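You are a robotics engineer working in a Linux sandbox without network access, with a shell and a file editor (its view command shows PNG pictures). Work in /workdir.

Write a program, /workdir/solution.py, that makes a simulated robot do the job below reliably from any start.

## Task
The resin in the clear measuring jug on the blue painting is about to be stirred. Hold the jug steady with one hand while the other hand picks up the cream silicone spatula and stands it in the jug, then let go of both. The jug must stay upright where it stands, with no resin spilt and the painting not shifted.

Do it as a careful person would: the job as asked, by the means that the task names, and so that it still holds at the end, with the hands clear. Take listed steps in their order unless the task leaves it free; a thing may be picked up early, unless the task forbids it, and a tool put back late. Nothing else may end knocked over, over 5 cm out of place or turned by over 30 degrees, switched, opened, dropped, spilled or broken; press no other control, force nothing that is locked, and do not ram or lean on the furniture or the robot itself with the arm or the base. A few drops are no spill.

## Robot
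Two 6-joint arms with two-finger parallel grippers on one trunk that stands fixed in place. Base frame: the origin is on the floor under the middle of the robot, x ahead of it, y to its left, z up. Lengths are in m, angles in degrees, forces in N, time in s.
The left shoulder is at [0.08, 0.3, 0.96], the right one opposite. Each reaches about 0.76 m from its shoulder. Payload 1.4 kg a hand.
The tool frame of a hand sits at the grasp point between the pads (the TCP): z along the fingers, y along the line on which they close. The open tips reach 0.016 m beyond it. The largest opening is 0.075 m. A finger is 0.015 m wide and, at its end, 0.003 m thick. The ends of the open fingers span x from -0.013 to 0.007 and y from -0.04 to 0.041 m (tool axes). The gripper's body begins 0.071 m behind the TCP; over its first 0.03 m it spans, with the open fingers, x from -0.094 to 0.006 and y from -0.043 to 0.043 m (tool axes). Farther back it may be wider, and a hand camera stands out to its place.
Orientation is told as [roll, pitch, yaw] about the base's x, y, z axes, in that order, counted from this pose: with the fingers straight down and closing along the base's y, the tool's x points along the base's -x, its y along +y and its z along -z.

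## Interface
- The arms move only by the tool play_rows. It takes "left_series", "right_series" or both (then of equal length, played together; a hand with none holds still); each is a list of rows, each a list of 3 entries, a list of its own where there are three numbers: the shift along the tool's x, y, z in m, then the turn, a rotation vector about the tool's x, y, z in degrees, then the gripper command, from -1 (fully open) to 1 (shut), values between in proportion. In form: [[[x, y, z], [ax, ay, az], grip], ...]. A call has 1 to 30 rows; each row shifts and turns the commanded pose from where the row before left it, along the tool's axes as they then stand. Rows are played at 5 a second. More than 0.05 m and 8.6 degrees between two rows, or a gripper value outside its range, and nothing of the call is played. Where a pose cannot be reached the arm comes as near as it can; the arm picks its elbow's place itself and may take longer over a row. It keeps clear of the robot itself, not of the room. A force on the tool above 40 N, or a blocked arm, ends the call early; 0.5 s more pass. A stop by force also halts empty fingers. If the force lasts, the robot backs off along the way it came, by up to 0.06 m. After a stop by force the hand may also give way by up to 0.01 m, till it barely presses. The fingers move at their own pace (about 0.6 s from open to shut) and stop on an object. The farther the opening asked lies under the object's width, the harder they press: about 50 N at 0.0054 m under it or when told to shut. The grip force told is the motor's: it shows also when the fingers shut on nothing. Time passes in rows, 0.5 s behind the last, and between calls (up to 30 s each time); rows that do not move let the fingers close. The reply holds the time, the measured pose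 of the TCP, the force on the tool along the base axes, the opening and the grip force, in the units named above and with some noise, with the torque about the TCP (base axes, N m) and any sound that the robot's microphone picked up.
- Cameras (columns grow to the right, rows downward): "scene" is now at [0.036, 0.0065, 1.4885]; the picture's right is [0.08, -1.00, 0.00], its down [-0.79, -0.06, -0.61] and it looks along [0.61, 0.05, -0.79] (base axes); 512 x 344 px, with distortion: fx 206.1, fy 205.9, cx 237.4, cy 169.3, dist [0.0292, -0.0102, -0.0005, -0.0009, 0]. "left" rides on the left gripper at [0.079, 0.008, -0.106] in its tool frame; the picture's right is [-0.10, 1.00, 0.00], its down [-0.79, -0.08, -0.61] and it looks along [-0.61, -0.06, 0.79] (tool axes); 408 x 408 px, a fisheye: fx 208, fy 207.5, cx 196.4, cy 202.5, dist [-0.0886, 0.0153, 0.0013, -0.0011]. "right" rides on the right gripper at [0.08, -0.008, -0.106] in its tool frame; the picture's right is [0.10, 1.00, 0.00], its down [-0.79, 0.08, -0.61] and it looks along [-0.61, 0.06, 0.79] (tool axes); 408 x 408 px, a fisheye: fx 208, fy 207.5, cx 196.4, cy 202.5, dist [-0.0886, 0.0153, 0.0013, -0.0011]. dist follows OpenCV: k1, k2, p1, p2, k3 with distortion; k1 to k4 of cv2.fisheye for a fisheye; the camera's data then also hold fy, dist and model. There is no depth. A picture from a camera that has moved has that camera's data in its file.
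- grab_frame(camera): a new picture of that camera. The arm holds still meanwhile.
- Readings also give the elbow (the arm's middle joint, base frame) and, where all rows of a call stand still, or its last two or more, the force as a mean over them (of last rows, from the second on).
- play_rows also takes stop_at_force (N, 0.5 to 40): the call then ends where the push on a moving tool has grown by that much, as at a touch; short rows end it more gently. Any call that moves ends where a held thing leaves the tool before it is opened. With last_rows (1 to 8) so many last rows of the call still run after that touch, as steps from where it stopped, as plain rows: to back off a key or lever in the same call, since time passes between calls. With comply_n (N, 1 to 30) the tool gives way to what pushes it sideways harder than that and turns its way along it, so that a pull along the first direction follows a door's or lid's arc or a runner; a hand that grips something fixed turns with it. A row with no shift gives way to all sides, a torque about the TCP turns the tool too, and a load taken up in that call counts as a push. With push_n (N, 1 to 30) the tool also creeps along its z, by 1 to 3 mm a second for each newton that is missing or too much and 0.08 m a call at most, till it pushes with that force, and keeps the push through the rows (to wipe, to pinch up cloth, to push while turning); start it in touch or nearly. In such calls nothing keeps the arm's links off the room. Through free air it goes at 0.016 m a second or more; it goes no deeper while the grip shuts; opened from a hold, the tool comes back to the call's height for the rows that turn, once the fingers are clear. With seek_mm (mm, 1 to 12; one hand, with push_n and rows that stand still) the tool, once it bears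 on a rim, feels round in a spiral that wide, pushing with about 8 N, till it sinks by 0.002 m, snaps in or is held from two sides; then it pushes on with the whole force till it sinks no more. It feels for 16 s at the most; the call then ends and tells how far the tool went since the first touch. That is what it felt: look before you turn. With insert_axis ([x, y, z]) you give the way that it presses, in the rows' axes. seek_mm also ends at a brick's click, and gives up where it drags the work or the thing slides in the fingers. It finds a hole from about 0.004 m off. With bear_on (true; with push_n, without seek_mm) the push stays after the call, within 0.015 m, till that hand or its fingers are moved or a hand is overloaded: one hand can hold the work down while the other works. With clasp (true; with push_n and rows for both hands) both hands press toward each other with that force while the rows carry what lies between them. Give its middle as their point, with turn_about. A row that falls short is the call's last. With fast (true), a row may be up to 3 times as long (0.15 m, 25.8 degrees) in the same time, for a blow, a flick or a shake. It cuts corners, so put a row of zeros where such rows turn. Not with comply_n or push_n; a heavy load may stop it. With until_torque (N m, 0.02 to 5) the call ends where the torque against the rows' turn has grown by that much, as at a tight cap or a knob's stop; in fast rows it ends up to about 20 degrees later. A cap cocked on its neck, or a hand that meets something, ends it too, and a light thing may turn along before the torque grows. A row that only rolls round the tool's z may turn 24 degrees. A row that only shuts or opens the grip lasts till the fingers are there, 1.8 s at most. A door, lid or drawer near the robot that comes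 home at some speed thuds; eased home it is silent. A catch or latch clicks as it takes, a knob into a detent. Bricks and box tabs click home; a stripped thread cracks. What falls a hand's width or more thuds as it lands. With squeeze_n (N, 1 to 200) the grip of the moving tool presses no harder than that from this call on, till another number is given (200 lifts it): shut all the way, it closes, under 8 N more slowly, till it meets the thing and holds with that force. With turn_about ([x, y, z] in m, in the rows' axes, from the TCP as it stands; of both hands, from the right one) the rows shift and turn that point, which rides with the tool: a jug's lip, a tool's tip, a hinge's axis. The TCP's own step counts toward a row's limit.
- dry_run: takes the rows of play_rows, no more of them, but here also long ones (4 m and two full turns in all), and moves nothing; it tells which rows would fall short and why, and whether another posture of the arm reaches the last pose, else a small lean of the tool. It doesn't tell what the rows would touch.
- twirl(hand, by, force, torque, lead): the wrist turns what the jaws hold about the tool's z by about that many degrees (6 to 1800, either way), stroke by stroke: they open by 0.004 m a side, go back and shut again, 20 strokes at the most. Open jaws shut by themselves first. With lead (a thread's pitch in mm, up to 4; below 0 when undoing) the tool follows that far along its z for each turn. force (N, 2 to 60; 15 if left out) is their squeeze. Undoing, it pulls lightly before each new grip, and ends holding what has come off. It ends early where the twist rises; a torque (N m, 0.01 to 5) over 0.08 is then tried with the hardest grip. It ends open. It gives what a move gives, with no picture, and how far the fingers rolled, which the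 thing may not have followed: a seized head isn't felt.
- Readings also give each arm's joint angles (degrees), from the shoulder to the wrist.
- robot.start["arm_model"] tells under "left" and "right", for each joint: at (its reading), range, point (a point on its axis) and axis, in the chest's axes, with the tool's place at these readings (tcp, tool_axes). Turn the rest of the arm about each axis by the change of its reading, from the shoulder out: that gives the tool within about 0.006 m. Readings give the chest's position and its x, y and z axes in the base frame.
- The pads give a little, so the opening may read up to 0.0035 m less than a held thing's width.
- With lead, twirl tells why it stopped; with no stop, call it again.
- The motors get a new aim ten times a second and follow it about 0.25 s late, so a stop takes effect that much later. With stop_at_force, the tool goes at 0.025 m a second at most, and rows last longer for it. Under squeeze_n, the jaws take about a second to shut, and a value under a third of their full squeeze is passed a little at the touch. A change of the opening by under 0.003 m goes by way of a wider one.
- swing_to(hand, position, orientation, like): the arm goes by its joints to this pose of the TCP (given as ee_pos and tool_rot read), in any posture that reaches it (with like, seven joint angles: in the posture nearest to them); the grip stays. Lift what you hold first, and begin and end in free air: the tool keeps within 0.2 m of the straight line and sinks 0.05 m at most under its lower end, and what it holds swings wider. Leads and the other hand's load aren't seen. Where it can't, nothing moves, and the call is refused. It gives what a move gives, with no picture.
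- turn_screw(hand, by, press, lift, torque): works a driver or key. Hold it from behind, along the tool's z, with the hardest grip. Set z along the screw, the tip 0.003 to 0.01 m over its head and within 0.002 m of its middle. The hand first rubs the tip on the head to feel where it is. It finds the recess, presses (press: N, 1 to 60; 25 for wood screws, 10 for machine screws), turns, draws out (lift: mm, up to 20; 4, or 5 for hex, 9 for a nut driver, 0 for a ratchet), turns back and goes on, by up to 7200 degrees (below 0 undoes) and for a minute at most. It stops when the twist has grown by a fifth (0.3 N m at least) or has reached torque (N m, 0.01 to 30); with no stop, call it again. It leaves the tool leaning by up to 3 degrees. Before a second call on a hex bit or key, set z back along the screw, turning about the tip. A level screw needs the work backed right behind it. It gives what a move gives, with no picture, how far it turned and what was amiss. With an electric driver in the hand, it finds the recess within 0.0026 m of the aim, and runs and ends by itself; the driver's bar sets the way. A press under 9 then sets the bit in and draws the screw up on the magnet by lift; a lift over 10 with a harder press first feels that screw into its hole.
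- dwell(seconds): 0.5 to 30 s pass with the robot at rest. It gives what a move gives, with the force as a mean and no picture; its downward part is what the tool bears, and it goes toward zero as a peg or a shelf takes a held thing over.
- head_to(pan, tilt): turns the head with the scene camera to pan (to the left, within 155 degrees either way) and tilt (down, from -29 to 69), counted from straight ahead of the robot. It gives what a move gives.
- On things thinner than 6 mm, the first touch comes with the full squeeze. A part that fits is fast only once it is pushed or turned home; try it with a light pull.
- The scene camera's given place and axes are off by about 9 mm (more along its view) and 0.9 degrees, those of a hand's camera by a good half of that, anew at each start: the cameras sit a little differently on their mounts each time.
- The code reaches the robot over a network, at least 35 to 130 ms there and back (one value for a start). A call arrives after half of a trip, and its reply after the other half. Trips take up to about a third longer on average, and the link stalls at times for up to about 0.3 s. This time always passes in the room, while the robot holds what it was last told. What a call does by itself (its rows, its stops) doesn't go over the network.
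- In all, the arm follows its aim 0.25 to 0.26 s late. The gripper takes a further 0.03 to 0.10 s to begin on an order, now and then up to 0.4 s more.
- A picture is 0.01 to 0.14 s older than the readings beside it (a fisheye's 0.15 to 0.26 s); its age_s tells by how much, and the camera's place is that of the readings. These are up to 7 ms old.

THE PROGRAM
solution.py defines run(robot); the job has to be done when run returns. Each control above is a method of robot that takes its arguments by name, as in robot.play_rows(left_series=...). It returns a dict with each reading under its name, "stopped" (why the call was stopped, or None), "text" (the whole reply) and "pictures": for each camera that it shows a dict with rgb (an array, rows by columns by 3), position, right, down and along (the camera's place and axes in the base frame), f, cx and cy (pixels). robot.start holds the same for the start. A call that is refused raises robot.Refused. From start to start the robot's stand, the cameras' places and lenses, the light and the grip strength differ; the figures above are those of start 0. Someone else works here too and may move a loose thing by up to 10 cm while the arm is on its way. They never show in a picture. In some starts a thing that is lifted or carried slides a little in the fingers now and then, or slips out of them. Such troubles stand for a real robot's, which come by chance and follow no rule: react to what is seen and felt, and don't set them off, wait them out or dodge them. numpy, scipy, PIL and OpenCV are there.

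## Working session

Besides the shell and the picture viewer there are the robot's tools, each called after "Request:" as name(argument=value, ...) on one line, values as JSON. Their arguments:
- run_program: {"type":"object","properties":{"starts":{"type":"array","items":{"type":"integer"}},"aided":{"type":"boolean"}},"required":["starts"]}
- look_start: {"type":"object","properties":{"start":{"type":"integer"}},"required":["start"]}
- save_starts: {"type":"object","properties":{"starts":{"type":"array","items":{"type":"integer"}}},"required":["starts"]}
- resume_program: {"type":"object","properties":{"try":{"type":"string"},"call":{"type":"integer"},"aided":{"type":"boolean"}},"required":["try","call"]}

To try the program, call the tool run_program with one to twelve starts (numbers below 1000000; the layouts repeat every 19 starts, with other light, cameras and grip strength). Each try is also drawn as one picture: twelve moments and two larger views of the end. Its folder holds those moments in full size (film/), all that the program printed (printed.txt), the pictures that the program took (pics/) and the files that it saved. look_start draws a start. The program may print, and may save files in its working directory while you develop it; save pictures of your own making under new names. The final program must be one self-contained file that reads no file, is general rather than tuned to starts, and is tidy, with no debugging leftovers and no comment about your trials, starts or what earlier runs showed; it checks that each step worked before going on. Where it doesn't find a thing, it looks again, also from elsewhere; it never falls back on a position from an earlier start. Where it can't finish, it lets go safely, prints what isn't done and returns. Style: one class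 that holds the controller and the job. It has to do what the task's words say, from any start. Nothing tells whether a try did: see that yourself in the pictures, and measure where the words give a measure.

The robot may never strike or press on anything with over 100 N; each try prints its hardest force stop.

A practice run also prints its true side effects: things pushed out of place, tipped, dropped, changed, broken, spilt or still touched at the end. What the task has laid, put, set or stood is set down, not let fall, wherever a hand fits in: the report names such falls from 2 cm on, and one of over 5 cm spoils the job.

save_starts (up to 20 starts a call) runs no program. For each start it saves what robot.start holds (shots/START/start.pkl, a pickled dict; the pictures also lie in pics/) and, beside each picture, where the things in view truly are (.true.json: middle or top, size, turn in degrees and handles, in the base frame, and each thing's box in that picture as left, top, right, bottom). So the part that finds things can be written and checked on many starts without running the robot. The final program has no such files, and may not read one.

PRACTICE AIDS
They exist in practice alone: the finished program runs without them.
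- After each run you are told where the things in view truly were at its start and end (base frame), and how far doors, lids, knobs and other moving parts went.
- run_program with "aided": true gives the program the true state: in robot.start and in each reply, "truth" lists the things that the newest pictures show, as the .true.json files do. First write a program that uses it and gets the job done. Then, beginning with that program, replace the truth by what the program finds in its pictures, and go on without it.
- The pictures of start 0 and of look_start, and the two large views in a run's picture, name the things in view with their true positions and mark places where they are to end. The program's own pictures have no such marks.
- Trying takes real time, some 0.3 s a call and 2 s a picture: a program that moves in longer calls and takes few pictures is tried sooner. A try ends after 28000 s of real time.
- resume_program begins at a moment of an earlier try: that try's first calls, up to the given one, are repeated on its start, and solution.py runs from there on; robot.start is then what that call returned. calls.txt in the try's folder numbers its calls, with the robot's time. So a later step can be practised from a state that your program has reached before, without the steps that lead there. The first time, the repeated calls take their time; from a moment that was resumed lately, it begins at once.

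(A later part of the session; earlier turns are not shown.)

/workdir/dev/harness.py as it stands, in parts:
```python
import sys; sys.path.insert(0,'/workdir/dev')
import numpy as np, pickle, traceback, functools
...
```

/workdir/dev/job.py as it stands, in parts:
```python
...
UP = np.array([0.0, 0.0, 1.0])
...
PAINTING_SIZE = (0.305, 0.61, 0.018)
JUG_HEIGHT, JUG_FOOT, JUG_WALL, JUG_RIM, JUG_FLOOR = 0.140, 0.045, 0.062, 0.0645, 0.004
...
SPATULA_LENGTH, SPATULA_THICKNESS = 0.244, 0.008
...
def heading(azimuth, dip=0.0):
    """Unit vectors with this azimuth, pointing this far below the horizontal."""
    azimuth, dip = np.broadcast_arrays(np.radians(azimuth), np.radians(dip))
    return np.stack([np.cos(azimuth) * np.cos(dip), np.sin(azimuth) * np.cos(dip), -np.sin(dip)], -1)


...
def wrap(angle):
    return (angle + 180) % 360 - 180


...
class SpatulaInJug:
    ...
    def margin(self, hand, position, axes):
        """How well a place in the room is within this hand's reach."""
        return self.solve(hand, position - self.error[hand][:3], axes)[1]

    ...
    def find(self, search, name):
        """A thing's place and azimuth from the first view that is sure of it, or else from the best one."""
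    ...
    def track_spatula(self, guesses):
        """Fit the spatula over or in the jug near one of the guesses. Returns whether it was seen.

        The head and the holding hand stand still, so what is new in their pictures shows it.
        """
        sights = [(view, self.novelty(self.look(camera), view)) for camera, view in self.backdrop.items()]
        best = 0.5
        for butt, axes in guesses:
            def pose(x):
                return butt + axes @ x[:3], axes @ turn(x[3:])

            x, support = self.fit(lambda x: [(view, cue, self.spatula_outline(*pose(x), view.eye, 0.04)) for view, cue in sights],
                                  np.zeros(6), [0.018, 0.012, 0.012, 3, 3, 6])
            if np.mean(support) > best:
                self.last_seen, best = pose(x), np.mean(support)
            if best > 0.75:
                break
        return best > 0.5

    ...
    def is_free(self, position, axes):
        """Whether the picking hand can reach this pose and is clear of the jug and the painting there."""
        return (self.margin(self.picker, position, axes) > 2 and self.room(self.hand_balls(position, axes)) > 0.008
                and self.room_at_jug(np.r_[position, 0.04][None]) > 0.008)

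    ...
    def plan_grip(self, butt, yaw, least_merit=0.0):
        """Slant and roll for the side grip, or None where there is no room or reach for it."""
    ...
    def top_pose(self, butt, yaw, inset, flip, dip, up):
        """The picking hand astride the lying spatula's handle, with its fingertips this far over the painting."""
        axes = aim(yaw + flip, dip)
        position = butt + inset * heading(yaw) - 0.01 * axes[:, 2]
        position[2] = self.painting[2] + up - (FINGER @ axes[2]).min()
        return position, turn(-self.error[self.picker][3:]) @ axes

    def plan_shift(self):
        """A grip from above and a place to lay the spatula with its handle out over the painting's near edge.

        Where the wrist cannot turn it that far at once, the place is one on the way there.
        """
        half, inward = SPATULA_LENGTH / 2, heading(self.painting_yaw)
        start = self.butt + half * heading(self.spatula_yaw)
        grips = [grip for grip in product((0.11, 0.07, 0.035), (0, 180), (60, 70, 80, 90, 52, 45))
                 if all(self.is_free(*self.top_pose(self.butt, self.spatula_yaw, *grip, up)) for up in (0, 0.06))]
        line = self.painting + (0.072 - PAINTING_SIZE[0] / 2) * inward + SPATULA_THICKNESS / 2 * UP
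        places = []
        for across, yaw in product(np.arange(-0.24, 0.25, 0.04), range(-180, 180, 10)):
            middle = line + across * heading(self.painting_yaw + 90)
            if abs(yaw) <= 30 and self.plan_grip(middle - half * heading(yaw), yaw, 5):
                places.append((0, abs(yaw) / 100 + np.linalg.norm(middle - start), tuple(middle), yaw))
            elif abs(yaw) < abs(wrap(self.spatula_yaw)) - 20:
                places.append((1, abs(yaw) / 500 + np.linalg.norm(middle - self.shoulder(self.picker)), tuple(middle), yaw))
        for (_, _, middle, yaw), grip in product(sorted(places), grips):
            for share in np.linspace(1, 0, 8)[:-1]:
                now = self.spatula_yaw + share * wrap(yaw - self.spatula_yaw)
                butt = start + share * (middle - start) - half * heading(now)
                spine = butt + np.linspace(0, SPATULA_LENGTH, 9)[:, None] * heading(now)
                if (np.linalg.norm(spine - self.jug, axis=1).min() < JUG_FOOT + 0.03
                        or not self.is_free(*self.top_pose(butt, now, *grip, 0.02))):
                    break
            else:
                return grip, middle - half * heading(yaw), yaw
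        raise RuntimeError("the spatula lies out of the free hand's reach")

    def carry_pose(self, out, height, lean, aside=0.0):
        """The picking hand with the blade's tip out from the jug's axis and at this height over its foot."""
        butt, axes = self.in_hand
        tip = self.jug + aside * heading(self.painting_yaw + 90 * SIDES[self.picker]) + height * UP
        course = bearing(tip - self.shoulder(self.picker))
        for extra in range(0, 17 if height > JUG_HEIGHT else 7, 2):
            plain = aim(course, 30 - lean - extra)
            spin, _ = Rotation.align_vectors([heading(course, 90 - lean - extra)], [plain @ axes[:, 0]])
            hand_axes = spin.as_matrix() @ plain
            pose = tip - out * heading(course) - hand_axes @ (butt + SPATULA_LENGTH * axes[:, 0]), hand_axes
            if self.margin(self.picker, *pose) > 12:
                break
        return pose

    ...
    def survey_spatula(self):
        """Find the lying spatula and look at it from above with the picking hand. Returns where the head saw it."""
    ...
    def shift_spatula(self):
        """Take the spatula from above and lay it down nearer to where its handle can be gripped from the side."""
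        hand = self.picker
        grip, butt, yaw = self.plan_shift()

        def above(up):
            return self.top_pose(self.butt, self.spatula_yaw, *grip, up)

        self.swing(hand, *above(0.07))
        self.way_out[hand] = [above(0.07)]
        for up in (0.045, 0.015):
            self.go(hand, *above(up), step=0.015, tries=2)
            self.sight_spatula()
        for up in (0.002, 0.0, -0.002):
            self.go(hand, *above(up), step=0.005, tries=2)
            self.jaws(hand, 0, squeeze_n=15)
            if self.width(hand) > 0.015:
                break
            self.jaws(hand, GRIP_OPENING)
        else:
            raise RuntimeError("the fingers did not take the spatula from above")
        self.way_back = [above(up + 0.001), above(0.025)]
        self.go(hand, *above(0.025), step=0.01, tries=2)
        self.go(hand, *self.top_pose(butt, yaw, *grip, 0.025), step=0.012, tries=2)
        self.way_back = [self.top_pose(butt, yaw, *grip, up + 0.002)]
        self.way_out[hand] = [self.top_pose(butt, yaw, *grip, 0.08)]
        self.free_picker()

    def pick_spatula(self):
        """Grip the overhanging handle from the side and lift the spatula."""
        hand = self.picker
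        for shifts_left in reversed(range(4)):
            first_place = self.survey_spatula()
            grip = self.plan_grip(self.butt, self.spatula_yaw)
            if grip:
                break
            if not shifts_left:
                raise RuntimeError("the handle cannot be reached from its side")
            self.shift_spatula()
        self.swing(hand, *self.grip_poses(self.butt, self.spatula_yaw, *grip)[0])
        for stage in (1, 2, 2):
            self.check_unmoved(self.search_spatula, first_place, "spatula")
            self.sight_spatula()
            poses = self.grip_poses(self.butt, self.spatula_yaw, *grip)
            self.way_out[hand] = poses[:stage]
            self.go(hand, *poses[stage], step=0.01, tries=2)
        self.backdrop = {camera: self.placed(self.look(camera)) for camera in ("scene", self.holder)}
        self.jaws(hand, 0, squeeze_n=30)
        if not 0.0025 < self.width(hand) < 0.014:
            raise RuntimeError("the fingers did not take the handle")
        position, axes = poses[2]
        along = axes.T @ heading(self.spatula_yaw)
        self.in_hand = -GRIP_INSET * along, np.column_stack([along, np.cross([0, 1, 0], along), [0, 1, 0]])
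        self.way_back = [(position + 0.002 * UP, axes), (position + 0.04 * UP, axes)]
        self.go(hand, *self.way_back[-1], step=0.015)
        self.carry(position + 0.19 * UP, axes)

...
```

```bash
cd /workdir && python3 - <<'E'
s=open('dev/job.py').read()
i=s.index("    def plan_shift("); j=s.index("    def carry_pose(")
s=s[:i]+'''    def plan_shift(self):
        """A grip from above, and a place to lay the spatula with its handle out over the painting's near edge."""
        half = SPATULA_LENGTH / 2
        start = self.butt + half * heading(self.spatula_yaw)
        grips = [grip for grip in product((0.11, 0.07, 0.035), (0, 180), (60, 70, 80, 90, 52, 45))
                 if all(self.is_free(*self.top_pose(self.butt, self.spatula_yaw, *grip, up)) for up in (0, 0.06))]
        line = self.painting + (0.072 - PAINTING_SIZE[0] / 2) * heading(self.painting_yaw) + SPATULA_THICKNESS / 2 * UP
        places = [(line + across * heading(self.painting_yaw + 90), yaw)
                  for across, yaw in product(np.arange(-0.24, 0.25, 0.04), range(-30, 31, 10))]
        places = [(middle, yaw) for middle, yaw in places if self.plan_grip(middle - half * heading(yaw), yaw, 5)]
        places.sort(key=lambda place: np.linalg.norm(place[0] - start) + abs(place[1]) / 100)
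        for (middle, yaw), grip in product(places, grips):
            for share in np.linspace(1, 0, 8)[:-1]:
                now = self.spatula_yaw + share * wrap(yaw - self.spatula_yaw)
                butt = start + share * (middle - start) - half * heading(now)
                spine = butt + np.linspace(0, SPATULA_LENGTH, 9)[:, None] * heading(now)
                if (np.linalg.norm(spine - self.jug, axis=1).min() < JUG_FOOT + 0.03
                        or not self.is_free(*self.top_pose(butt, now, *grip, 0.02))):
                    break
            else:
                return grip, middle - half * heading(yaw), yaw
        raise RuntimeError("the spatula lies out of the free hand's reach")

'''+s[j:]
s=s.replace('''"""Take the spatula from above and lay it down nearer to where its handle can be gripped from the side."""''','''"""Take the spatula from above and lay it down where its handle can be gripped from the side."""''')
s=s.replace("for shifts_left in reversed(range(4)):","for shifts_left in reversed(range(3)):")
open('dev/job.py','w').write(s)
E
cat > dev/e2.py <<'E'
import sys,os,re; sys.path.insert(0,'/workdir/dev')
import harness as H, job as J, numpy as np
CASES=[(.06,0,0),(.04,-.06,15),(.08,.03,-20),(.03,.05,10),(.05,-.04,-15),(.07,-.02,25)]
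def nextcase():
    f='/workdir/dev/case.txt'; k=int(open(f).read()); open(f,'w').write(str(k+1)); return k
class T(J.SpatulaInJug):
    def get_ready(s):
        super().get_ready(); dx,dy,yaw=CASES[nextcase()%len(CASES)]; print('case',dx,dy,yaw)
        s.jug,s.handle_yaw=s.find(s.search_jug,'jug'); s.survey_spatula()
        butt=s.butt+.122*J.heading(s.spatula_yaw)+[dx,dy,0]-.122*J.heading(yaw)
        g=next(g for g in J.product((0.11,0.07,0.035),(0,),(60,52,45)) if s.is_free(*s.top_pose(butt,yaw,*g,.03)) and s.is_free(*s.top_pose(s.butt,s.spatula_yaw,*g,.03)))
        s.plan_shift=lambda:(g,butt,yaw); s.shift_spatula(); del s.plan_shift
def run(robot): H.run(robot,base=T)
E
echo 0 > dev/case.txt
cat > solution.py <<'E'
import sys; sys.path.insert(0,'/workdir/dev')
from e2 import run
E
```

```text
(no output)
```

Request:
run_program(starts=[0,1,909,4], aided=true)

```text
start 0: the program ran to its end; ended at 171 s after 131 calls; force stops 0; side effects: none; picture: runs/014_start0/film.png
truly, at the start (base frame, m): measuring jug middle [0.591, -0.059, 1.009], turned -89.0 degrees; silicone spatula middle [0.518, 0.2, 0.942], turned -90.0 degrees; jug top [0.591, -0.076, 0.942], turned -89.0 degrees; stand cup middle [0.499, -0.273, 0.89], turned -70.0 degrees; stand cup middle [0.502, 0.239, 0.89], turned -50.0 degrees; notched spreader middle [0.521, -0.446, 0.861], turned -98.0 degrees; stoneware spatula pot middle [0.58, 0.52, 0.923], turned -90.0 degrees; second drawer middle [0.59, 0.432, 0.72], slid to 0.0 (shut 0.0, open 0.36); mixing cup middle [0.5, -0.6, 0.906], turned -90.0 degrees; fourth drawer middle [0.588, -0.45, 0.719], slid to 0.0 (shut 0.0, open 0.36); pour painting middle [0.602, 0.004, 0.929], turned -88.0 degrees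; third drawer middle [0.588, 0.012, 0.719], slid to 0.0 (shut 0.0, open 0.36)
truly, at the end (base frame, m): measuring jug middle [0.591, -0.061, 1.009], turned -89.0 degrees; silicone spatula middle [0.562, -0.053, 1.059], turned -34.0 degrees; jug top [0.591, -0.078, 0.942], turned -89.0 degrees; stand cup middle [0.499, -0.273, 0.89], turned -70.0 degrees; stand cup middle [0.502, 0.239, 0.89], turned -50.0 degrees; notched spreader middle [0.521, -0.446, 0.861], turned -98.0 degrees; stoneware spatula pot middle [0.58, 0.52, 0.923], turned -90.0 degrees; mixing cup middle [0.5, -0.6, 0.906], turned -90.0 degrees; stand cup middle [0.701, 0.269, 0.89], turned -30.0 degrees; pour painting middle [0.603, 0.004, 0.929], turned -89.0 degrees
truly, parts that move: second drawer slides from 0 (shut) to 360 (open) mm: 0 at the start, 0 to 0 on the way, 0 at the end; fourth drawer slides from 0 (shut) to 360 (open) mm: 0 at the start, 0 to 0 on the way, 0 at the end; third drawer slides from 0 (shut) to 360 (open) mm: 0 at the start, 0 to 0 on the way, 0 at the end; brush case lid turns from 0 (shut) to 105 (open) degrees: -0 at the start, -0 to -0 on the way, -0 at the end
case 0.08 0.03 -20
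Done: the spatula stands in the jug and both hands are clear.

start 1: the program ran to its end; ended at 162 s after 130 calls; force stops 0; side effects: none; picture: runs/014_start1/film.png
truly, at the start (base frame, m): measuring jug middle [0.641, -0.109, 1.009], turned -89.0 degrees; silicone spatula middle [0.568, 0.15, 0.942], turned -90.0 degrees; jug top [0.641, -0.126, 0.942], turned -89.0 degrees; stand cup middle [0.549, -0.323, 0.89], turned -70.0 degrees; notched spreader middle [0.571, -0.496, 0.861], turned -98.0 degrees; stand cup middle [0.552, 0.189, 0.89], turned -50.0 degrees; fourth drawer middle [0.638, -0.5, 0.719], slid to 0.0 (shut 0.0, open 0.36); pour painting middle [0.652, -0.046, 0.929], turned -88.0 degrees; stoneware spatula pot middle [0.63, 0.47, 0.923], turned -90.0 degrees; second drawer middle [0.64, 0.382, 0.72], slid to 0.0 (shut 0.0, open 0.36); mixing cup middle [0.55, -0.65, 0.906], turned -90.0 degrees; third drawer middle [0.638, -0.038, 0.719], slid to 0.0 (shut 0.0, open 0.36); mixing cup middle [0.805, -0.427, 0.906], turned -90.0 degrees
truly, at the end (base frame, m): measuring jug middle [0.638, -0.112, 1.009], turned -85.0 degrees; silicone spatula middle [0.611, -0.103, 1.06], turned -48.0 degrees; jug top [0.64, -0.13, 0.942], turned -85.0 degrees; stand cup middle [0.549, -0.323, 0.89], turned -70.0 degrees; stand cup middle [0.552, 0.189, 0.89], turned -50.0 degrees; stoneware spatula pot middle [0.63, 0.47, 0.923], turned -90.0 degrees; notched spreader middle [0.571, -0.496, 0.861], turned -98.0 degrees
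truly, parts that move: fourth drawer slides from 0 (shut) to 360 (open) mm: 0 at the start, 0 to 0 on the way, 0 at the end; second drawer slides from 0 (shut) to 360 (open) mm: 0 at the start, 0 to 0 on the way, 0 at the end; third drawer slides from 0 (shut) to 360 (open) mm: 0 at the start, 0 to 0 on the way, 0 at the end; brush case lid turns from 0 (shut) to 105 (open) degrees: -0 at the start, -0 to -0 on the way, -0 at the end
case 0.03 0.05 10
Done: the spatula stands in the jug and both hands are clear.

start 909: the program ran to its end; ended at 165 s after 130 calls; force stops 0; side effects: none; picture: runs/014_start909/film.png
truly, at the start (base frame, m): measuring jug middle [0.591, -0.109, 1.009], turned -89.0 degrees; silicone spatula middle [0.518, 0.15, 0.942], turned -90.0 degrees; jug top [0.591, -0.126, 0.942], turned -89.0 degrees; stand cup middle [0.499, -0.323, 0.89], turned -70.0 degrees; stand cup middle [0.502, 0.189, 0.89], turned -50.0 degrees; notched spreader middle [0.521, -0.496, 0.861], turned -98.0 degrees; stoneware spatula pot middle [0.58, 0.47, 0.923], turned -90.0 degrees; second drawer middle [0.59, 0.382, 0.72], slid to 0.0 (shut 0.0, open 0.36); fourth drawer middle [0.588, -0.5, 0.719], slid to 0.0 (shut 0.0, open 0.36); pour painting middle [0.602, -0.046, 0.929], turned -88.0 degrees; mixing cup middle [0.5, -0.65, 0.906], turned -90.0 degrees; third drawer middle [0.588, -0.038, 0.719], slid to 0.0 (shut 0.0, open 0.36); spirit level middle [0.65, 0.575, 0.886], turned 2.0 degrees
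truly, at the end (base frame, m): measuring jug middle [0.588, -0.11, 1.009], turned -86.0 degrees; silicone spatula middle [0.561, -0.103, 1.059], turned -36.0 degrees; jug top [0.589, -0.128, 0.942], turned -86.0 degrees; stand cup middle [0.499, -0.323, 0.89], turned -70.0 degrees; stand cup middle [0.502, 0.189, 0.89], turned -50.0 degrees; stoneware spatula pot middle [0.58, 0.47, 0.923], turned -90.0 degrees; notched spreader middle [0.521, -0.496, 0.861], turned -98.0 degrees; pour painting middle [0.603, -0.046, 0.929], turned -88.0 degrees; mixing cup middle [0.5, -0.65, 0.906], turned -90.0 degrees
truly, parts that move: second drawer slides from 0 (shut) to 360 (open) mm: 0 at the start, 0 to 0 on the way, 0 at the end; fourth drawer slides from 0 (shut) to 360 (open) mm: 0 at the start, 0 to 0 on the way, 0 at the end; third drawer slides from 0 (shut) to 360 (open) mm: 0 at the start, 0 to 0 on the way, 0 at the end
case 0.04 -0.06 15
Done: the spatula stands in the jug and both hands are clear.

start 4: the program ran to its end; ended at 132 s after 88 calls; force stops 0; side effects: none; picture: runs/014_start4/film.png
truly, at the start (base frame, m): measuring jug middle [0.641, -0.109, 1.009], turned -89.0 degrees; silicone spatula middle [0.568, 0.15, 0.942], turned -90.0 degrees; jug top [0.641, -0.126, 0.942], turned -89.0 degrees; stand cup middle [0.549, -0.323, 0.89], turned -70.0 degrees; notched spreader middle [0.571, -0.496, 0.861], turned -98.0 degrees; stand cup middle [0.552, 0.189, 0.89], turned -50.0 degrees; fourth drawer middle [0.638, -0.5, 0.719], slid to 0.0 (shut 0.0, open 0.36); pour painting middle [0.652, -0.046, 0.929], turned -88.0 degrees; stoneware spatula pot middle [0.63, 0.47, 0.923], turned -90.0 degrees; mixing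 cup middle [0.55, -0.65, 0.906], turned -90.0 degrees; second drawer middle [0.64, 0.382, 0.72], slid to 0.0 (shut 0.0, open 0.36); third drawer middle [0.638, -0.038, 0.719], slid to 0.0 (shut 0.0, open 0.36); mixing cup middle [0.805, -0.427, 0.906], turned -90.0 degrees; mixing cup middle [0.77, -0.55, 0.906], turned -90.0 degrees
truly, at the end (base frame, m): measuring jug middle [0.64, -0.109, 1.009], turned -88.0 degrees; silicone spatula middle [0.629, 0.147, 0.942], turned -91.0 degrees; jug top [0.641, -0.127, 0.942], turned -88.0 degrees; stand cup middle [0.549, -0.323, 0.89], turned -70.0 degrees; stand cup middle [0.552, 0.189, 0.89], turned -50.0 degrees; stoneware spatula pot middle [0.63, 0.47, 0.923], turned -90.0 degrees; notched spreader middle [0.571, -0.496, 0.861], turned -98.0 degrees; pour painting middle [0.652, -0.046, 0.929], turned -88.0 degrees
truly, parts that move: fourth drawer slides from 0 (shut) to 360 (open) mm: 0 at the start, 0 to 0 on the way, 0 at the end; second drawer slides from 0 (shut) to 360 (open) mm: 0 at the start, 0 to 0 on the way, 0 at the end; third drawer slides from 0 (shut) to 360 (open) mm: 0 at the start, 0 to 0 on the way, 0 at the end; brush case lid turns from 0 (shut) to 105 (open) degrees: -0 at the start, -0 to -0 on the way, -0 at the end
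case 0.06 0 0
Trying again: a pose is out of the left arm's reach.
Trying again: a pose is out of the left arm's reach.
Trying again: a pose is out of the left arm's reach.
Trying again: a pose is out of the left arm's reach.
Trying again: a pose is out of the left arm's reach.
Not done: a pose is out of the left arm's reach.
```

```bash
cd /workdir && grep -n -m1 -B16 -A3 "RAISED" runs/014_start4/detail.txt | cut -c1-170; echo; awk '/plan_shift/{f=1} f' runs/014_start0/detail.txt | grep -v search_ | cut -c1-165 | head -66
```

```text
55-  59.9 fit #17 d [-0.3  0.6 -0.1 -0.1  0.  -0.  -0.1 -0. ] sup [50.  68.5]
56-  59.9 sight_jug True [ 638.2 -123.8  934.1] e [-3.7  0.6 -3.7  0.7 -0.2  1.6] truth [0.641, -0.109, 1.009] yaw -90.0 tilt 0
57-  62.0 go right [ 685.2 -164.5 1070.1] err [ 0.2  0.6 -1.1] m 39 F [-4.1 -0.6 -1.4] w 0.0399 
58-  65.5 jaws right 0 -> 0.0073 17.9
59-  65.5 fit #18 d [ 0.   1.4 -0.1  0.1  0.1 -0.  -0.1 -0. ] sup [56.5 65.4]
60-  65.5 sight_jug True [ 638.1 -123.9  934.1] e [-3.6  2.  -3.8  0.7 -0.1  1.5] truth [0.64, -0.109, 1.009] yaw -88.0 tilt 0
61-  65.5 stands False
62-  65.5 fit #19 d [-1.5  1.1 -0.5] sup [100.]
63-  65.5 search_spatula [499.3 153.5 938.1] -0.519 1.22
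64-  67.7 jaws left 0.05 -> 0.0504 0.1
65-  70.9 swing left [ 524.6  177.8 1058.1] err [-0.5 -0.7  4.2] m 20 F [-6.6  2.6 -4.8] w 0.0504 
66-  70.9 fit #20 d [-1.9 -1.   1.7 -0.4 -0.4  0.1] sup [78.4]
67-  70.9 fit #20 d [ 0.2  0.3 -0.6 -0.1 -0.  -0.  -1.6  0.3 -0.1] sup [77.8 95.2]
68-  70.9 sight_spatula [497.7 153.8 938.1] -0.6 e [ -9.4  12.9 -12.8  -0.2   3.    1.9] truth [0.629, 0.147, 0.942] yaw -91.0 tilt 90
69-  70.9 plan_grip None
70-  70.9 plan_shift [436.6 155.1 938.1] 0
71:  70.9 swing RAISED a pose is out of the left arm's reach
72-  74.9 swing left [ 320.6  312.8 1087.3] err [ 1.6 -2.5 -1.7] m 32 F [ 2.1 -1.   3.4] w 0.0504 
73-  74.9 stands False
74-  74.9 fit #21 d [-1.5  1.1 -0.5] sup [100.]

  70.6 plan_shift [390.6 245.1 934.1] 0
  73.0 swing left [ 580.6  239.6 1015.6] err [-2.3 -2.2  1.4] m 31 F [-6.4 -0.6 -3.3] w 0.0504 
  75.2 go left [580.6 239.6 990.6] err [ 1.5  0.2 -2.9] m 38 F [ 5.6 -1.  -0.1] w 0.0504 
  75.2 fit #21 d [ 4.4 -4.6 -2.2  0.3 -0.2 -0.1  0.2  0.1  0.1] sup [76.9 90.1]
  75.2 sight_spatula [483.5 275.8 934.1] -20.3 e [-3.4  2.4 -9.5  3.3 -1.5 -1.5] truth [0.601, 0.228, 0.942] yaw -110.0 tilt 90
  76.7 go left [580.9 239.8 960.6] err [ 0.5  0.5 -0.2] m 45 F [ 6.9 -0.1 -0.1] w 0.0504 
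  76.7 fit #22 d [-1.5  0.  -0.1  0.1 -0.5 -0.   0.  -0.4 -0. ] sup [69.5 78.1]
  76.7 sight_spatula [483.5 275.4 934.1] -20.3 e [-4.9  2.4 -9.5  3.4 -2.  -1.5] truth [0.601, 0.228, 0.942] yaw -110.0 tilt 90
  79.6 go left [580.9 239.4 947.6] err [-0.7  0.5  3.2] m 47 F [-3.5  1.2 -2.3] w 0.0504 
  82.9 jaws left 0 -> 0.0234 12.2
  85.2 go left [580.9 239.4 970.6] err [ 1.6  0.6 -0.4] m 42 F [-6.4  0.4 -3.3] w 0.0234 
  88.6 go left [494.4 245.1 970.6] err [-1.3 -0.3 -1.6] m 51 F [ 2.7  0.  -1.5] w 0.0234 
  91.1 go left [494.4 245.1 949.6] err [ 0.3 -1.1  2.6] m 56 F [1.8 0.2 1.4] w 0.0234 
  92.5 jaws left 0.02 -> 0.0234 11.8
  94.5 jaws left 0.05 -> 0.0504 0.1
  96.4 go left [ 494.4  245.1 1025.6] err [ 0.8 -0.2  1.6] m 39 F [-3.2  0.3 -2.3] w 0.0504 
  99.0 swing left [ 325.   302.3 1090.6] err [6.5 0.2 1.4] m 32 F [ 2.1 -0.7  2.5] w 0.0504 
  99.0 fit #23 d [-0.9 -0.1 -0.4] sup [98.1]
 101.0 jaws left 0.05 -> 0.0504 0.0
 102.8 swing left [ 416.2  258.7 1054.1] err [-10.4   2.6  -3.4] m 33 F [-3.8  0.3 -2.5] w 0.0504 
 102.8 fit #24 d [-2.1  4.   4.1 -0.1  0.8  0.1] sup [73.4]
 102.8 fit #24 d [ 2.9  1.6 -5.1 -0.3 -0.5 -0.2 -2.   0.6 -0. ] sup [73.4 97.1]
 102.8 sight_spatula [391.6 248.8 934.1] -0.4 e [ -4.    8.  -10.5   3.   -1.7  -1.6] truth [0.517, 0.242, 0.942] yaw -90.0 tilt 90
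 102.8 plan_grip (50, 82)
 109.1 swing left [413.2 292.1 993.9] err [ 7.9 -2.   0. ] m 5 F [ 1.  -0.8  1.1] w 0.0504 
 109.1 fit #25 d [-0.9 -0.4 -0.3] sup [94.3]
 109.1 fit #26 d [ 0.  -8.2  2.7 -1.4 -1.7  2.2 -0.3 -0.  -0.1] sup [77.6 81. ]
 109.1 sight_spatula [391.3 248.8 934.1] -0.5 e [-4.  -0.3 -7.8  1.7 -3.4  0.7] truth [0.517, 0.242, 0.942] yaw -90.0 tilt 90
 113.2 go left [412.9 292.1 937.9] err [-1.9 -0.6 -1.2] m 3 F [-2.5  0.3  2.9] w 0.0504 
 113.2 fit #27 d [-0.9 -0.1 -0.4] sup [100.]
 113.2 fit #28 d [ 1.1  3.6  1.3 -0.2  0.3  0.4  0.2  0.   0.1] sup [47.8 91.4]
 113.2 sight_spatula [391.5 248.8 934.1] -0.4 e [-2.9  3.4 -6.5  1.4 -3.1  1.1] truth [0.517, 0.242, 0.942] yaw -90.0 tilt 90
 116.9 go left [412.7 247.1 933.9] err [0.6 0.6 0.7] m 10 F [0.1 0.  2.6] w 0.0504 
 116.9 fit #29 d [-0.8 -0.3 -0.3] sup [93.3]
 116.9 fit #30 d [ 0.5 -1.3  0.6 -0.   0.  -0.3  0.   0.   0. ] sup [40.5 92.7]
 116.9 sight_spatula [391.5 248.8 934.1] -0.4 e [-2.4  2.1 -5.9  1.4 -3.1  0.8] truth [0.517, 0.242, 0.942] yaw -90.0 tilt 90
 118.7 go left [412.8 247.2 933.9] err [ 0.2 -0.8 -1.1] m 10 F [-0.5  1.4  2.4] w 0.0504 
 122.0 jaws left 0 -> 0.0078 29.0
 123.5 go left [412.8 247.2 973.9] err [-4.1 -0.5 -8.9] m 12 F [ 0.9 -0.8 -3.2] w 0.0078 
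 125.9 swing left [ 412.8  247.2 1123.9] err [-1.4 -0.3 -0.3] m 12 F [ 1.3 -0.3 -1.4] w 0.0078 
 130.7 swing left [ 415.6  121.  1304.1] err [-4.7 -0.2 -1.2] m 67 F [-2.3  1.6 -3.1] w 0.0078 
 132.6 swing left [ 460.2   16.8 1311.7] err [0.6 2.1 4.7] m 64 F [-3.1  1.8 -4.3] w 0.0078 
 132.6 fit #34 d [ 4.6  2.9 -1.2  3.9 -3.3 -0.5] sup [98.1 81. ]
 132.6 track_spatula tip [ 20.7 208.4] lean 41 truth [0.518, -0.019, 1.244] yaw -37.0 tilt 42
 135.6 go left [ 486.4   -1.3 1293.2] err [-0.3 -1.5 -0.6] m 43 F [ 0.4 -1.3  1.8] w 0.0078 
 135.6 fit #36 d [-1.   0.8 -7.3  3.9 -1.1 -0.7] sup [100.   75.8]
 135.6 track_spatula tip [  5.9 167.3] lean 34 truth [0.529, -0.042, 1.211] yaw -37.0 tilt 33
 138.8 go left [ 512.2  -11.1 1242.6] err [ 0.1 -0.2  0.1] m 45 F [-4.9  2.8 -4.9] w 0.0078 
 138.8 fit #38 d [ 0.2 -2.5  2.9  1.3  0.9  0.8] sup [97.1 78.1]
 138.8 track_spatula tip [  3.5 105.5] lean 27 truth [0.547, -0.047, 1.156] yaw -37.0 tilt 28
 142.5 go left [ 532.3  -28.1 1166.6] err [ 0.1 -0.1 -1.6] m 57 F [0.4 1.1 1.3] w 0.0078 
   ! stopped in row 3 (left hand): the force on the tool changed by as much as was asked; the commanded pose now li
   ! stopped in row 2 (left hand): the force on the tool changed by as much as was asked; the commanded pose now li
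   ! stopped in row 2 (left hand): the force on the tool changed by as much as was asked; the commanded pose now li
 145.8 go left [ 533.9  -29.2 1145.6] err [ 0.7 -0.   5.3] m 64 F [ 3.1 -2.2  3.3] w 0.0078 stopped in row 2 (left hand): 
 145.8 fit #40 d [ 0.3 -1.3 -0.2 -1.4 -1.8  1. ] sup [89.5 58.1]
 145.8 fit #40 d [  0.5   3.5  -0.4  -1.8  -1.7 -13.8] sup [88.6 56.2]
 145.8 fit #40 d [ 1.4 -6.1  0.1 -1.3 -1.8 15.9] sup [88.6 58.1]
 145.8 fit #40 d [ 12.5   1.6   1.6  -0.8  -0.6 -27.7] sup [79.  49.5]
 145.8 fit #40 d [-0.1 -6.5 -6.9 -0.7  1.9 -8. ] sup [43.8 10.5]
 145.8 fit #40 d [ 9.1 32.4 59.8  1.8 -3.3 -6.3] sup [61.  14.3]
 145.8 fit #40 d [ -6.1  -8.4 -11.9  -0.3   1.4   5.3] sup [41.9  7.6]
 145.8 track_spatula tip [12.   3.6] lean 21 truth [0.565, -0.056, 1.06] yaw -36.0 tilt 22
 148.0 jaws left 0.02 -> 0.0198 0.0
 149.6 jaws left 0.05 -> 0.0497 0.1
 153.1 go left [ 459.4   28.2 1203.2] err [-0.8 -0.9 -0.9] m 58 F [ 1.6 -1.7  2. ] w 0.0497 
```

View /workdir/runs/014_start0/film.png

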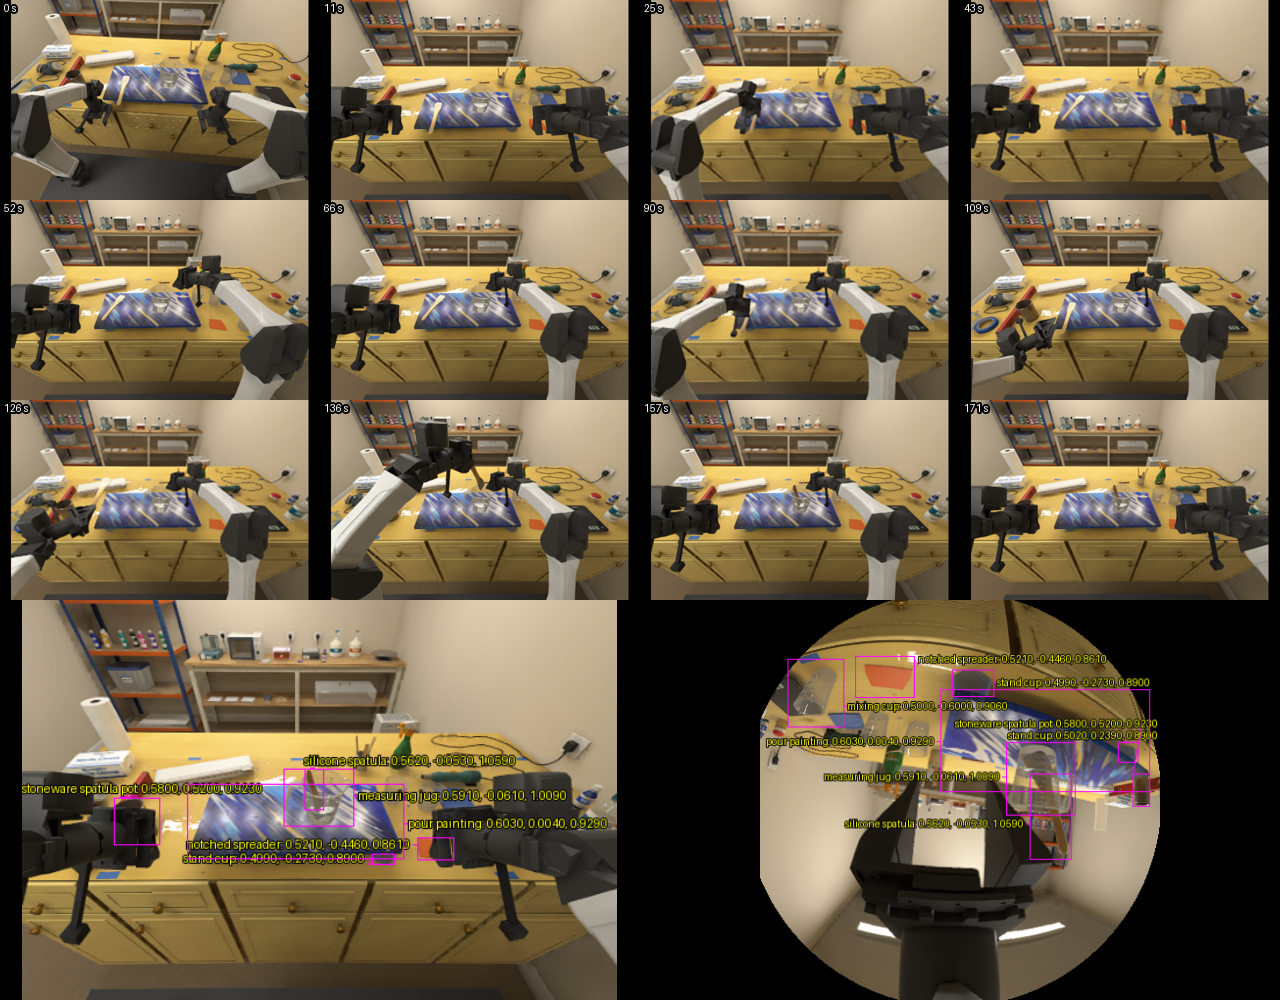

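```bash
cd /workdir && python3 - <<'E'
s=open('dev/job.py').read()
def rep(a,b):
    global s
    assert s.count(a)>=1,a
    s=s.replace(a,b)
rep("for up in (0, 0.06))]","for up in (0, 0.07))]")
rep("self.margin(self.picker, position, axes) > 2 and","self.margin(self.picker, position, axes) > 5 and")
rep("self.top_pose(butt, yaw, *grip, 0.08)","self.top_pose(butt, yaw, *grip, 0.07)")
rep("if best > 0.75:","if best > 0.68:")
open('dev/job.py','w').write(s)
E
cat > dev/e3.py <<'E'
import sys,os,re; sys.path.insert(0,'/workdir/dev')
import harness as H, job as J, numpy as np
def nextcase():
    import fcntl
    with open('/workdir/dev/case.txt','r+') as f:
        fcntl.flock(f,fcntl.LOCK_EX); L=f.read().split(); f.seek(0); f.truncate(); f.write(' '.join(L[1:])); return L[0]
class T(J.SpatulaInJug):
    case=None; n=0
    def get_ready(s):
        super().get_ready(); s.case=nextcase(); print('case',s.case)
    def raw(s,g,n=3,**k): s.state=s.robot.play_rows(left_series=[[[0,0,0],[0,0,0],g]]*n,**k)
    def drop(s): s.case=None; s.raw(0.3); s.raw(1,5)
    def carry(s,p,R):
        s.n+=1
        if s.case==f'slip{s.n}': s.drop()
        if s.case==f'swivel{s.n}': s.case=None; s.raw(1,6,squeeze_n=1); s.raw(1,3,squeeze_n=30)
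        super().carry(p,R)
    def measure_held(s):
        s.m=getattr(s,'m',0)+1
        if s.case==f'over{s.m}': s.drop()
        if s.case=='blind':
            if s.m<=2: return False
        return super().measure_held()
    def find(s,search,name):
        p,y=super().find(search,name)
        if s.case=='stale'+name: s.case=None; p=p+[-.03,.06,0]
        return p,y
def run(robot): H.run(robot,base=T)
E
echo "slip1 slip2 over2 swivel2 stalejug stalespatula blind" > dev/case.txt
cat > solution.py <<'E'
import sys; sys.path.insert(0,'/workdir/dev')
from e3 import run
E
```

```text
(no output)
```

Request:
run_program(starts=[0,1,2,3,4,5,6], aided=true)

```text
start 0: the program ran to its end; ended at 108 s after 86 calls; force stops 0; side effects: none; picture: runs/015_start0/film.png
truly, at the start (base frame, m): measuring jug middle [0.591, -0.059, 1.009], turned -89.0 degrees; silicone spatula middle [0.518, 0.2, 0.942], turned -90.0 degrees; jug top [0.591, -0.076, 0.942], turned -89.0 degrees; stand cup middle [0.499, -0.273, 0.89], turned -70.0 degrees; stand cup middle [0.502, 0.239, 0.89], turned -50.0 degrees; notched spreader middle [0.521, -0.446, 0.861], turned -98.0 degrees; stoneware spatula pot middle [0.58, 0.52, 0.923], turned -90.0 degrees; second drawer middle [0.59, 0.432, 0.72], slid to 0.0 (shut 0.0, open 0.36); mixing cup middle [0.5, -0.6, 0.906], turned -90.0 degrees; fourth drawer middle [0.588, -0.45, 0.719], slid to 0.0 (shut 0.0, open 0.36); pour painting middle [0.602, 0.004, 0.929], turned -88.0 degrees; third drawer middle [0.588, 0.012, 0.719], slid to 0.0 (shut 0.0, open 0.36)
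truly, at the end (base frame, m): measuring jug middle [0.588, -0.061, 1.009], turned -87.0 degrees; silicone spatula middle [0.559, -0.054, 1.059], turned -33.0 degrees; jug top [0.589, -0.079, 0.942], turned -87.0 degrees; stand cup middle [0.499, -0.273, 0.89], turned -70.0 degrees; stand cup middle [0.502, 0.239, 0.89], turned -50.0 degrees; notched spreader middle [0.521, -0.446, 0.861], turned -98.0 degrees; stoneware spatula pot middle [0.58, 0.52, 0.923], turned -90.0 degrees; mixing cup middle [0.5, -0.6, 0.906], turned -90.0 degrees; pour painting middle [0.602, 0.004, 0.929], turned -88.0 degrees
truly, parts that move: second drawer slides from 0 (shut) to 360 (open) mm: 0 at the start, 0 to 0 on the way, 0 at the end; fourth drawer slides from 0 (shut) to 360 (open) mm: 0 at the start, 0 to 0 on the way, 0 at the end; third drawer slides from 0 (shut) to 360 (open) mm: 0 at the start, 0 to 0 on the way, 0 at the end
case slip1
Done: the spatula stands in the jug and both hands are clear.

start 1: the program ran to its end; ended at 160 s after 122 calls; force stops 0; side effects: none; picture: runs/015_start1/film.png
truly, at the start (base frame, m): measuring jug middle [0.641, -0.109, 1.009], turned -89.0 degrees; silicone spatula middle [0.568, 0.15, 0.942], turned -90.0 degrees; jug top [0.641, -0.126, 0.942], turned -89.0 degrees; stand cup middle [0.549, -0.323, 0.89], turned -70.0 degrees; notched spreader middle [0.571, -0.496, 0.861], turned -98.0 degrees; stand cup middle [0.552, 0.189, 0.89], turned -50.0 degrees; fourth drawer middle [0.638, -0.5, 0.719], slid to 0.0 (shut 0.0, open 0.36); pour painting middle [0.652, -0.046, 0.929], turned -88.0 degrees; stoneware spatula pot middle [0.63, 0.47, 0.923], turned -90.0 degrees; second drawer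 middle [0.64, 0.382, 0.72], slid to 0.0 (shut 0.0, open 0.36); mixing cup middle [0.55, -0.65, 0.906], turned -90.0 degrees; third drawer middle [0.638, -0.038, 0.719], slid to 0.0 (shut 0.0, open 0.36); mixing cup middle [0.805, -0.427, 0.906], turned -90.0 degrees
truly, at the end (base frame, m): measuring jug middle [0.643, -0.108, 1.009], turned -91.0 degrees; silicone spatula middle [0.612, -0.105, 1.058], turned -36.0 degrees; jug top [0.643, -0.125, 0.942], turned -91.0 degrees; stand cup middle [0.552, 0.189, 0.89], turned -50.0 degrees; stand cup middle [0.549, -0.323, 0.89], turned -70.0 degrees; stoneware spatula pot middle [0.63, 0.47, 0.923], turned -90.0 degrees; notched spreader middle [0.571, -0.496, 0.861], turned -98.0 degrees
truly, parts that move: fourth drawer slides from 0 (shut) to 360 (open) mm: 0 at the start, 0 to 0 on the way, 0 at the end; second drawer slides from 0 (shut) to 360 (open) mm: 0 at the start, 0 to 0 on the way, 0 at the end; third drawer slides from 0 (shut) to 360 (open) mm: 0 at the start, 0 to 0 on the way, 0 at the end
case blind
Trying again: the blade is not seen in line with the jug's mouth.
Done: the spatula stands in the jug and both hands are clear.

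start 2: the program ran to its end; ended at 104 s after 88 calls; force stops 0; side effects: none; picture: runs/015_start2/film.png
truly, at the start (base frame, m): measuring jug middle [0.591, -0.109, 1.009], turned -89.0 degrees; silicone spatula middle [0.518, 0.15, 0.942], turned -90.0 degrees; jug top [0.591, -0.126, 0.942], turned -89.0 degrees; stand cup middle [0.499, -0.323, 0.89], turned -70.0 degrees; stand cup middle [0.502, 0.189, 0.89], turned -50.0 degrees; notched spreader middle [0.521, -0.496, 0.861], turned -98.0 degrees; stoneware spatula pot middle [0.58, 0.47, 0.923], turned -90.0 degrees; second drawer middle [0.59, 0.382, 0.72], slid to 0.0 (shut 0.0, open 0.36); fourth drawer middle [0.588, -0.5, 0.719], slid to 0.0 (shut 0.0, open 0.36); pour painting middle [0.602, -0.046, 0.929], turned -88.0 degrees; mixing cup middle [0.5, -0.65, 0.906], turned -90.0 degrees; third drawer middle [0.588, -0.038, 0.719], slid to 0.0 (shut 0.0, open 0.36); spirit level middle [0.65, 0.575, 0.886], turned 2.0 degrees
truly, at the end (base frame, m): measuring jug middle [0.596, -0.108, 1.009], turned -93.0 degrees; silicone spatula middle [0.565, -0.1, 1.06], turned -36.0 degrees; jug top [0.595, -0.125, 0.942], turned -93.0 degrees; stand cup middle [0.499, -0.323, 0.89], turned -70.0 degrees; stand cup middle [0.502, 0.189, 0.89], turned -50.0 degrees; stoneware spatula pot middle [0.58, 0.47, 0.923], turned -90.0 degrees; notched spreader middle [0.521, -0.496, 0.861], turned -98.0 degrees; pour painting middle [0.603, -0.046, 0.929], turned -88.0 degrees; mixing cup middle [0.5, -0.65, 0.906], turned -90.0 degrees
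truly, parts that move: second drawer slides from 0 (shut) to 360 (open) mm: 0 at the start, 0 to 0 on the way, 0 at the end; fourth drawer slides from 0 (shut) to 360 (open) mm: 0 at the start, 0 to 0 on the way, 0 at the end; third drawer slides from 0 (shut) to 360 (open) mm: 0 at the start, 0 to 0 on the way, 0 at the end
case stalejug
Trying again: the jug has been moved.
Done: the spatula stands in the jug and both hands are clear.

start 3: the program ran to its end; ended at 127 s after 110 calls; force stops 0; side effects: spatula on the floor; spatula was dropped, not set down; picture: runs/015_start3/film.png
truly, at the start (base frame, m): measuring jug middle [0.591, -0.059, 1.009], turned -89.0 degrees; silicone spatula middle [0.518, 0.2, 0.942], turned -90.0 degrees; jug top [0.591, -0.076, 0.942], turned -89.0 degrees; stand cup middle [0.499, -0.273, 0.89], turned -70.0 degrees; stand cup middle [0.502, 0.239, 0.89], turned -50.0 degrees; notched spreader middle [0.521, -0.446, 0.861], turned -98.0 degrees; stoneware spatula pot middle [0.58, 0.52, 0.923], turned -90.0 degrees; second drawer middle [0.59, 0.432, 0.72], slid to 0.0 (shut 0.0, open 0.36); mixing cup middle [0.5, -0.6, 0.906], turned -90.0 degrees; fourth drawer middle [0.588, -0.45, 0.719], slid to 0.0 (shut 0.0, open 0.36); pour painting middle [0.602, 0.004, 0.929], turned -88.0 degrees; third drawer middle [0.588, 0.012, 0.719], slid to 0.0 (shut 0.0, open 0.36)
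truly, at the end (base frame, m): measuring jug middle [0.588, -0.062, 1.009], turned -87.0 degrees; jug top [0.589, -0.079, 0.942], turned -87.0 degrees; stand cup middle [0.502, 0.239, 0.89], turned -50.0 degrees; stand cup middle [0.499, -0.273, 0.89], turned -70.0 degrees; notched spreader middle [0.521, -0.446, 0.861], turned -98.0 degrees; stoneware spatula pot middle [0.58, 0.52, 0.923], turned -90.0 degrees; mixing cup middle [0.5, -0.6, 0.906], turned -90.0 degrees; pour painting middle [0.602, 0.004, 0.929], turned -88.0 degrees
truly, parts that move: second drawer slides from 0 (shut) to 360 (open) mm: 0 at the start, 0 to 0 on the way, 0 at the end; fourth drawer slides from 0 (shut) to 360 (open) mm: 0 at the start, 0 to 0 on the way, 0 at the end; third drawer slides from 0 (shut) to 360 (open) mm: 0 at the start, 0 to 0 on the way, 0 at the end
case slip2
Trying again: the spatula slipped out of the fingers.
Trying again: the spatula is not to be seen on the painting.
Trying again: the spatula is not to be seen on the painting.
Trying again: the spatula is not to be seen on the painting.
Trying again: the spatula is not to be seen on the painting.
Not done: the spatula is not to be seen on the painting.

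start 4: the program ran to its end; ended at 107 s after 88 calls; force stops 0; side effects: none; picture: runs/015_start4/film.png
truly, at the start (base frame, m): measuring jug middle [0.641, -0.109, 1.009], turned -89.0 degrees; silicone spatula middle [0.568, 0.15, 0.942], turned -90.0 degrees; jug top [0.641, -0.126, 0.942], turned -89.0 degrees; stand cup middle [0.549, -0.323, 0.89], turned -70.0 degrees; notched spreader middle [0.571, -0.496, 0.861], turned -98.0 degrees; stand cup middle [0.552, 0.189, 0.89], turned -50.0 degrees; fourth drawer middle [0.638, -0.5, 0.719], slid to 0.0 (shut 0.0, open 0.36); pour painting middle [0.652, -0.046, 0.929], turned -88.0 degrees; stoneware spatula pot middle [0.63, 0.47, 0.923], turned -90.0 degrees; mixing cup middle [0.55, -0.65, 0.906], turned -90.0 degrees; second drawer middle [0.64, 0.382, 0.72], slid to 0.0 (shut 0.0, open 0.36); third drawer middle [0.638, -0.038, 0.719], slid to 0.0 (shut 0.0, open 0.36); mixing cup middle [0.805, -0.427, 0.906], turned -90.0 degrees; mixing cup middle [0.77, -0.55, 0.906], turned -90.0 degrees
truly, at the end (base frame, m): measuring jug middle [0.639, -0.11, 1.009], turned -86.0 degrees; silicone spatula middle [0.606, -0.101, 1.063], turned -34.0 degrees; jug top [0.64, -0.128, 0.942], turned -86.0 degrees; stand cup middle [0.549, -0.323, 0.89], turned -70.0 degrees; stand cup middle [0.552, 0.189, 0.89], turned -50.0 degrees; stoneware spatula pot middle [0.63, 0.47, 0.923], turned -90.0 degrees; notched spreader middle [0.571, -0.496, 0.861], turned -98.0 degrees; pour painting middle [0.653, -0.046, 0.929], turned -88.0 degrees
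truly, parts that move: fourth drawer slides from 0 (shut) to 360 (open) mm: 0 at the start, 0 to 0 on the way, 0 at the end; second drawer slides from 0 (shut) to 360 (open) mm: 0 at the start, 0 to 0 on the way, 0 at the end; third drawer slides from 0 (shut) to 360 (open) mm: 0 at the start, 0 to 0 on the way, 0 at the end
case stalespatula
Trying again: the spatula is not where it was.
Done: the spatula stands in the jug and both hands are clear.

start 5: the program ran to its end; ended at 103 s after 86 calls; force stops 0; side effects: none; picture: runs/015_start5/film.png
truly, at the start (base frame, m): measuring jug middle [0.591, -0.109, 1.009], turned -89.0 degrees; silicone spatula middle [0.518, 0.15, 0.942], turned -90.0 degrees; jug top [0.591, -0.126, 0.942], turned -89.0 degrees; stand cup middle [0.499, -0.323, 0.89], turned -70.0 degrees; stand cup middle [0.502, 0.189, 0.89], turned -50.0 degrees; notched spreader middle [0.521, -0.496, 0.861], turned -98.0 degrees; stoneware spatula pot middle [0.58, 0.47, 0.923], turned -90.0 degrees; second drawer middle [0.59, 0.382, 0.72], slid to 0.0 (shut 0.0, open 0.36); fourth drawer middle [0.588, -0.5, 0.719], slid to 0.0 (shut 0.0, open 0.36); pour painting middle [0.602, -0.046, 0.929], turned -88.0 degrees; mixing cup middle [0.5, -0.65, 0.906], turned -90.0 degrees; third drawer middle [0.588, -0.038, 0.719], slid to 0.0 (shut 0.0, open 0.36); spirit level middle [0.65, 0.575, 0.886], turned 2.0 degrees
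truly, at the end (base frame, m): measuring jug middle [0.595, -0.105, 1.009], turned -92.0 degrees; silicone spatula middle [0.559, -0.103, 1.06], turned -39.0 degrees; jug top [0.594, -0.123, 0.942], turned -92.0 degrees; stand cup middle [0.5, -0.323, 0.89], turned -70.0 degrees; stand cup middle [0.502, 0.189, 0.89], turned -50.0 degrees; notched spreader middle [0.521, -0.496, 0.861], turned -98.0 degrees; stoneware spatula pot middle [0.58, 0.47, 0.923], turned -90.0 degrees; pour painting middle [0.604, -0.046, 0.929], turned -88.0 degrees; mixing cup middle [0.5, -0.65, 0.906], turned -90.0 degrees
truly, parts that move: second drawer slides from 0 (shut) to 360 (open) mm: 0 at the start, 0 to 0 on the way, 0 at the end; fourth drawer slides from 0 (shut) to 360 (open) mm: 0 at the start, 0 to 0 on the way, 0 at the end; third drawer slides from 0 (shut) to 360 (open) mm: 0 at the start, 0 to 0 on the way, 0 at the end
case swivel2
Done: the spatula stands in the jug and both hands are clear.

start 6: the program ran to its end; ended at 98 s after 71 calls; force stops 0; side effects: none; picture: runs/015_start6/film.png
truly, at the start (base frame, m): measuring jug middle [0.591, -0.059, 1.009], turned -89.0 degrees; silicone spatula middle [0.518, 0.2, 0.942], turned -90.0 degrees; jug top [0.591, -0.076, 0.942], turned -89.0 degrees; stand cup middle [0.499, -0.273, 0.89], turned -70.0 degrees; stand cup middle [0.502, 0.239, 0.89], turned -50.0 degrees; notched spreader middle [0.521, -0.446, 0.861], turned -98.0 degrees; stoneware spatula pot middle [0.58, 0.52, 0.923], turned -90.0 degrees; second drawer middle [0.59, 0.432, 0.72], slid to 0.0 (shut 0.0, open 0.36); mixing cup middle [0.5, -0.6, 0.906], turned -90.0 degrees; fourth drawer middle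 [0.588, -0.45, 0.719], slid to 0.0 (shut 0.0, open 0.36); pour painting middle [0.602, 0.004, 0.929], turned -88.0 degrees; third drawer middle [0.588, 0.012, 0.719], slid to 0.0 (shut 0.0, open 0.36)
truly, at the end (base frame, m): measuring jug middle [0.595, -0.056, 1.009], turned -93.0 degrees; silicone spatula middle [0.564, -0.06, 1.055], turned -37.0 degrees; jug top [0.594, -0.074, 0.942], turned -93.0 degrees; stand cup middle [0.499, -0.273, 0.89], turned -70.0 degrees; stand cup middle [0.502, 0.239, 0.89], turned -50.0 degrees; notched spreader middle [0.521, -0.446, 0.861], turned -98.0 degrees; stoneware spatula pot middle [0.58, 0.52, 0.923], turned -90.0 degrees; mixing cup middle [0.5, -0.6, 0.906], turned -90.0 degrees; pour painting middle [0.603, 0.004, 0.929], turned -88.0 degrees
truly, parts that move: second drawer slides from 0 (shut) to 360 (open) mm: 0 at the start, 0 to 0 on the way, 0 at the end; fourth drawer slides from 0 (shut) to 360 (open) mm: 0 at the start, 0 to 0 on the way, 0 at the end; third drawer slides from 0 (shut) to 360 (open) mm: 0 at the start, 0 to 0 on the way, 0 at the end
case over2
Trying again: the blade is not seen in line with the jug's mouth.
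Not done: the spatula slipped out of the fingers.
```

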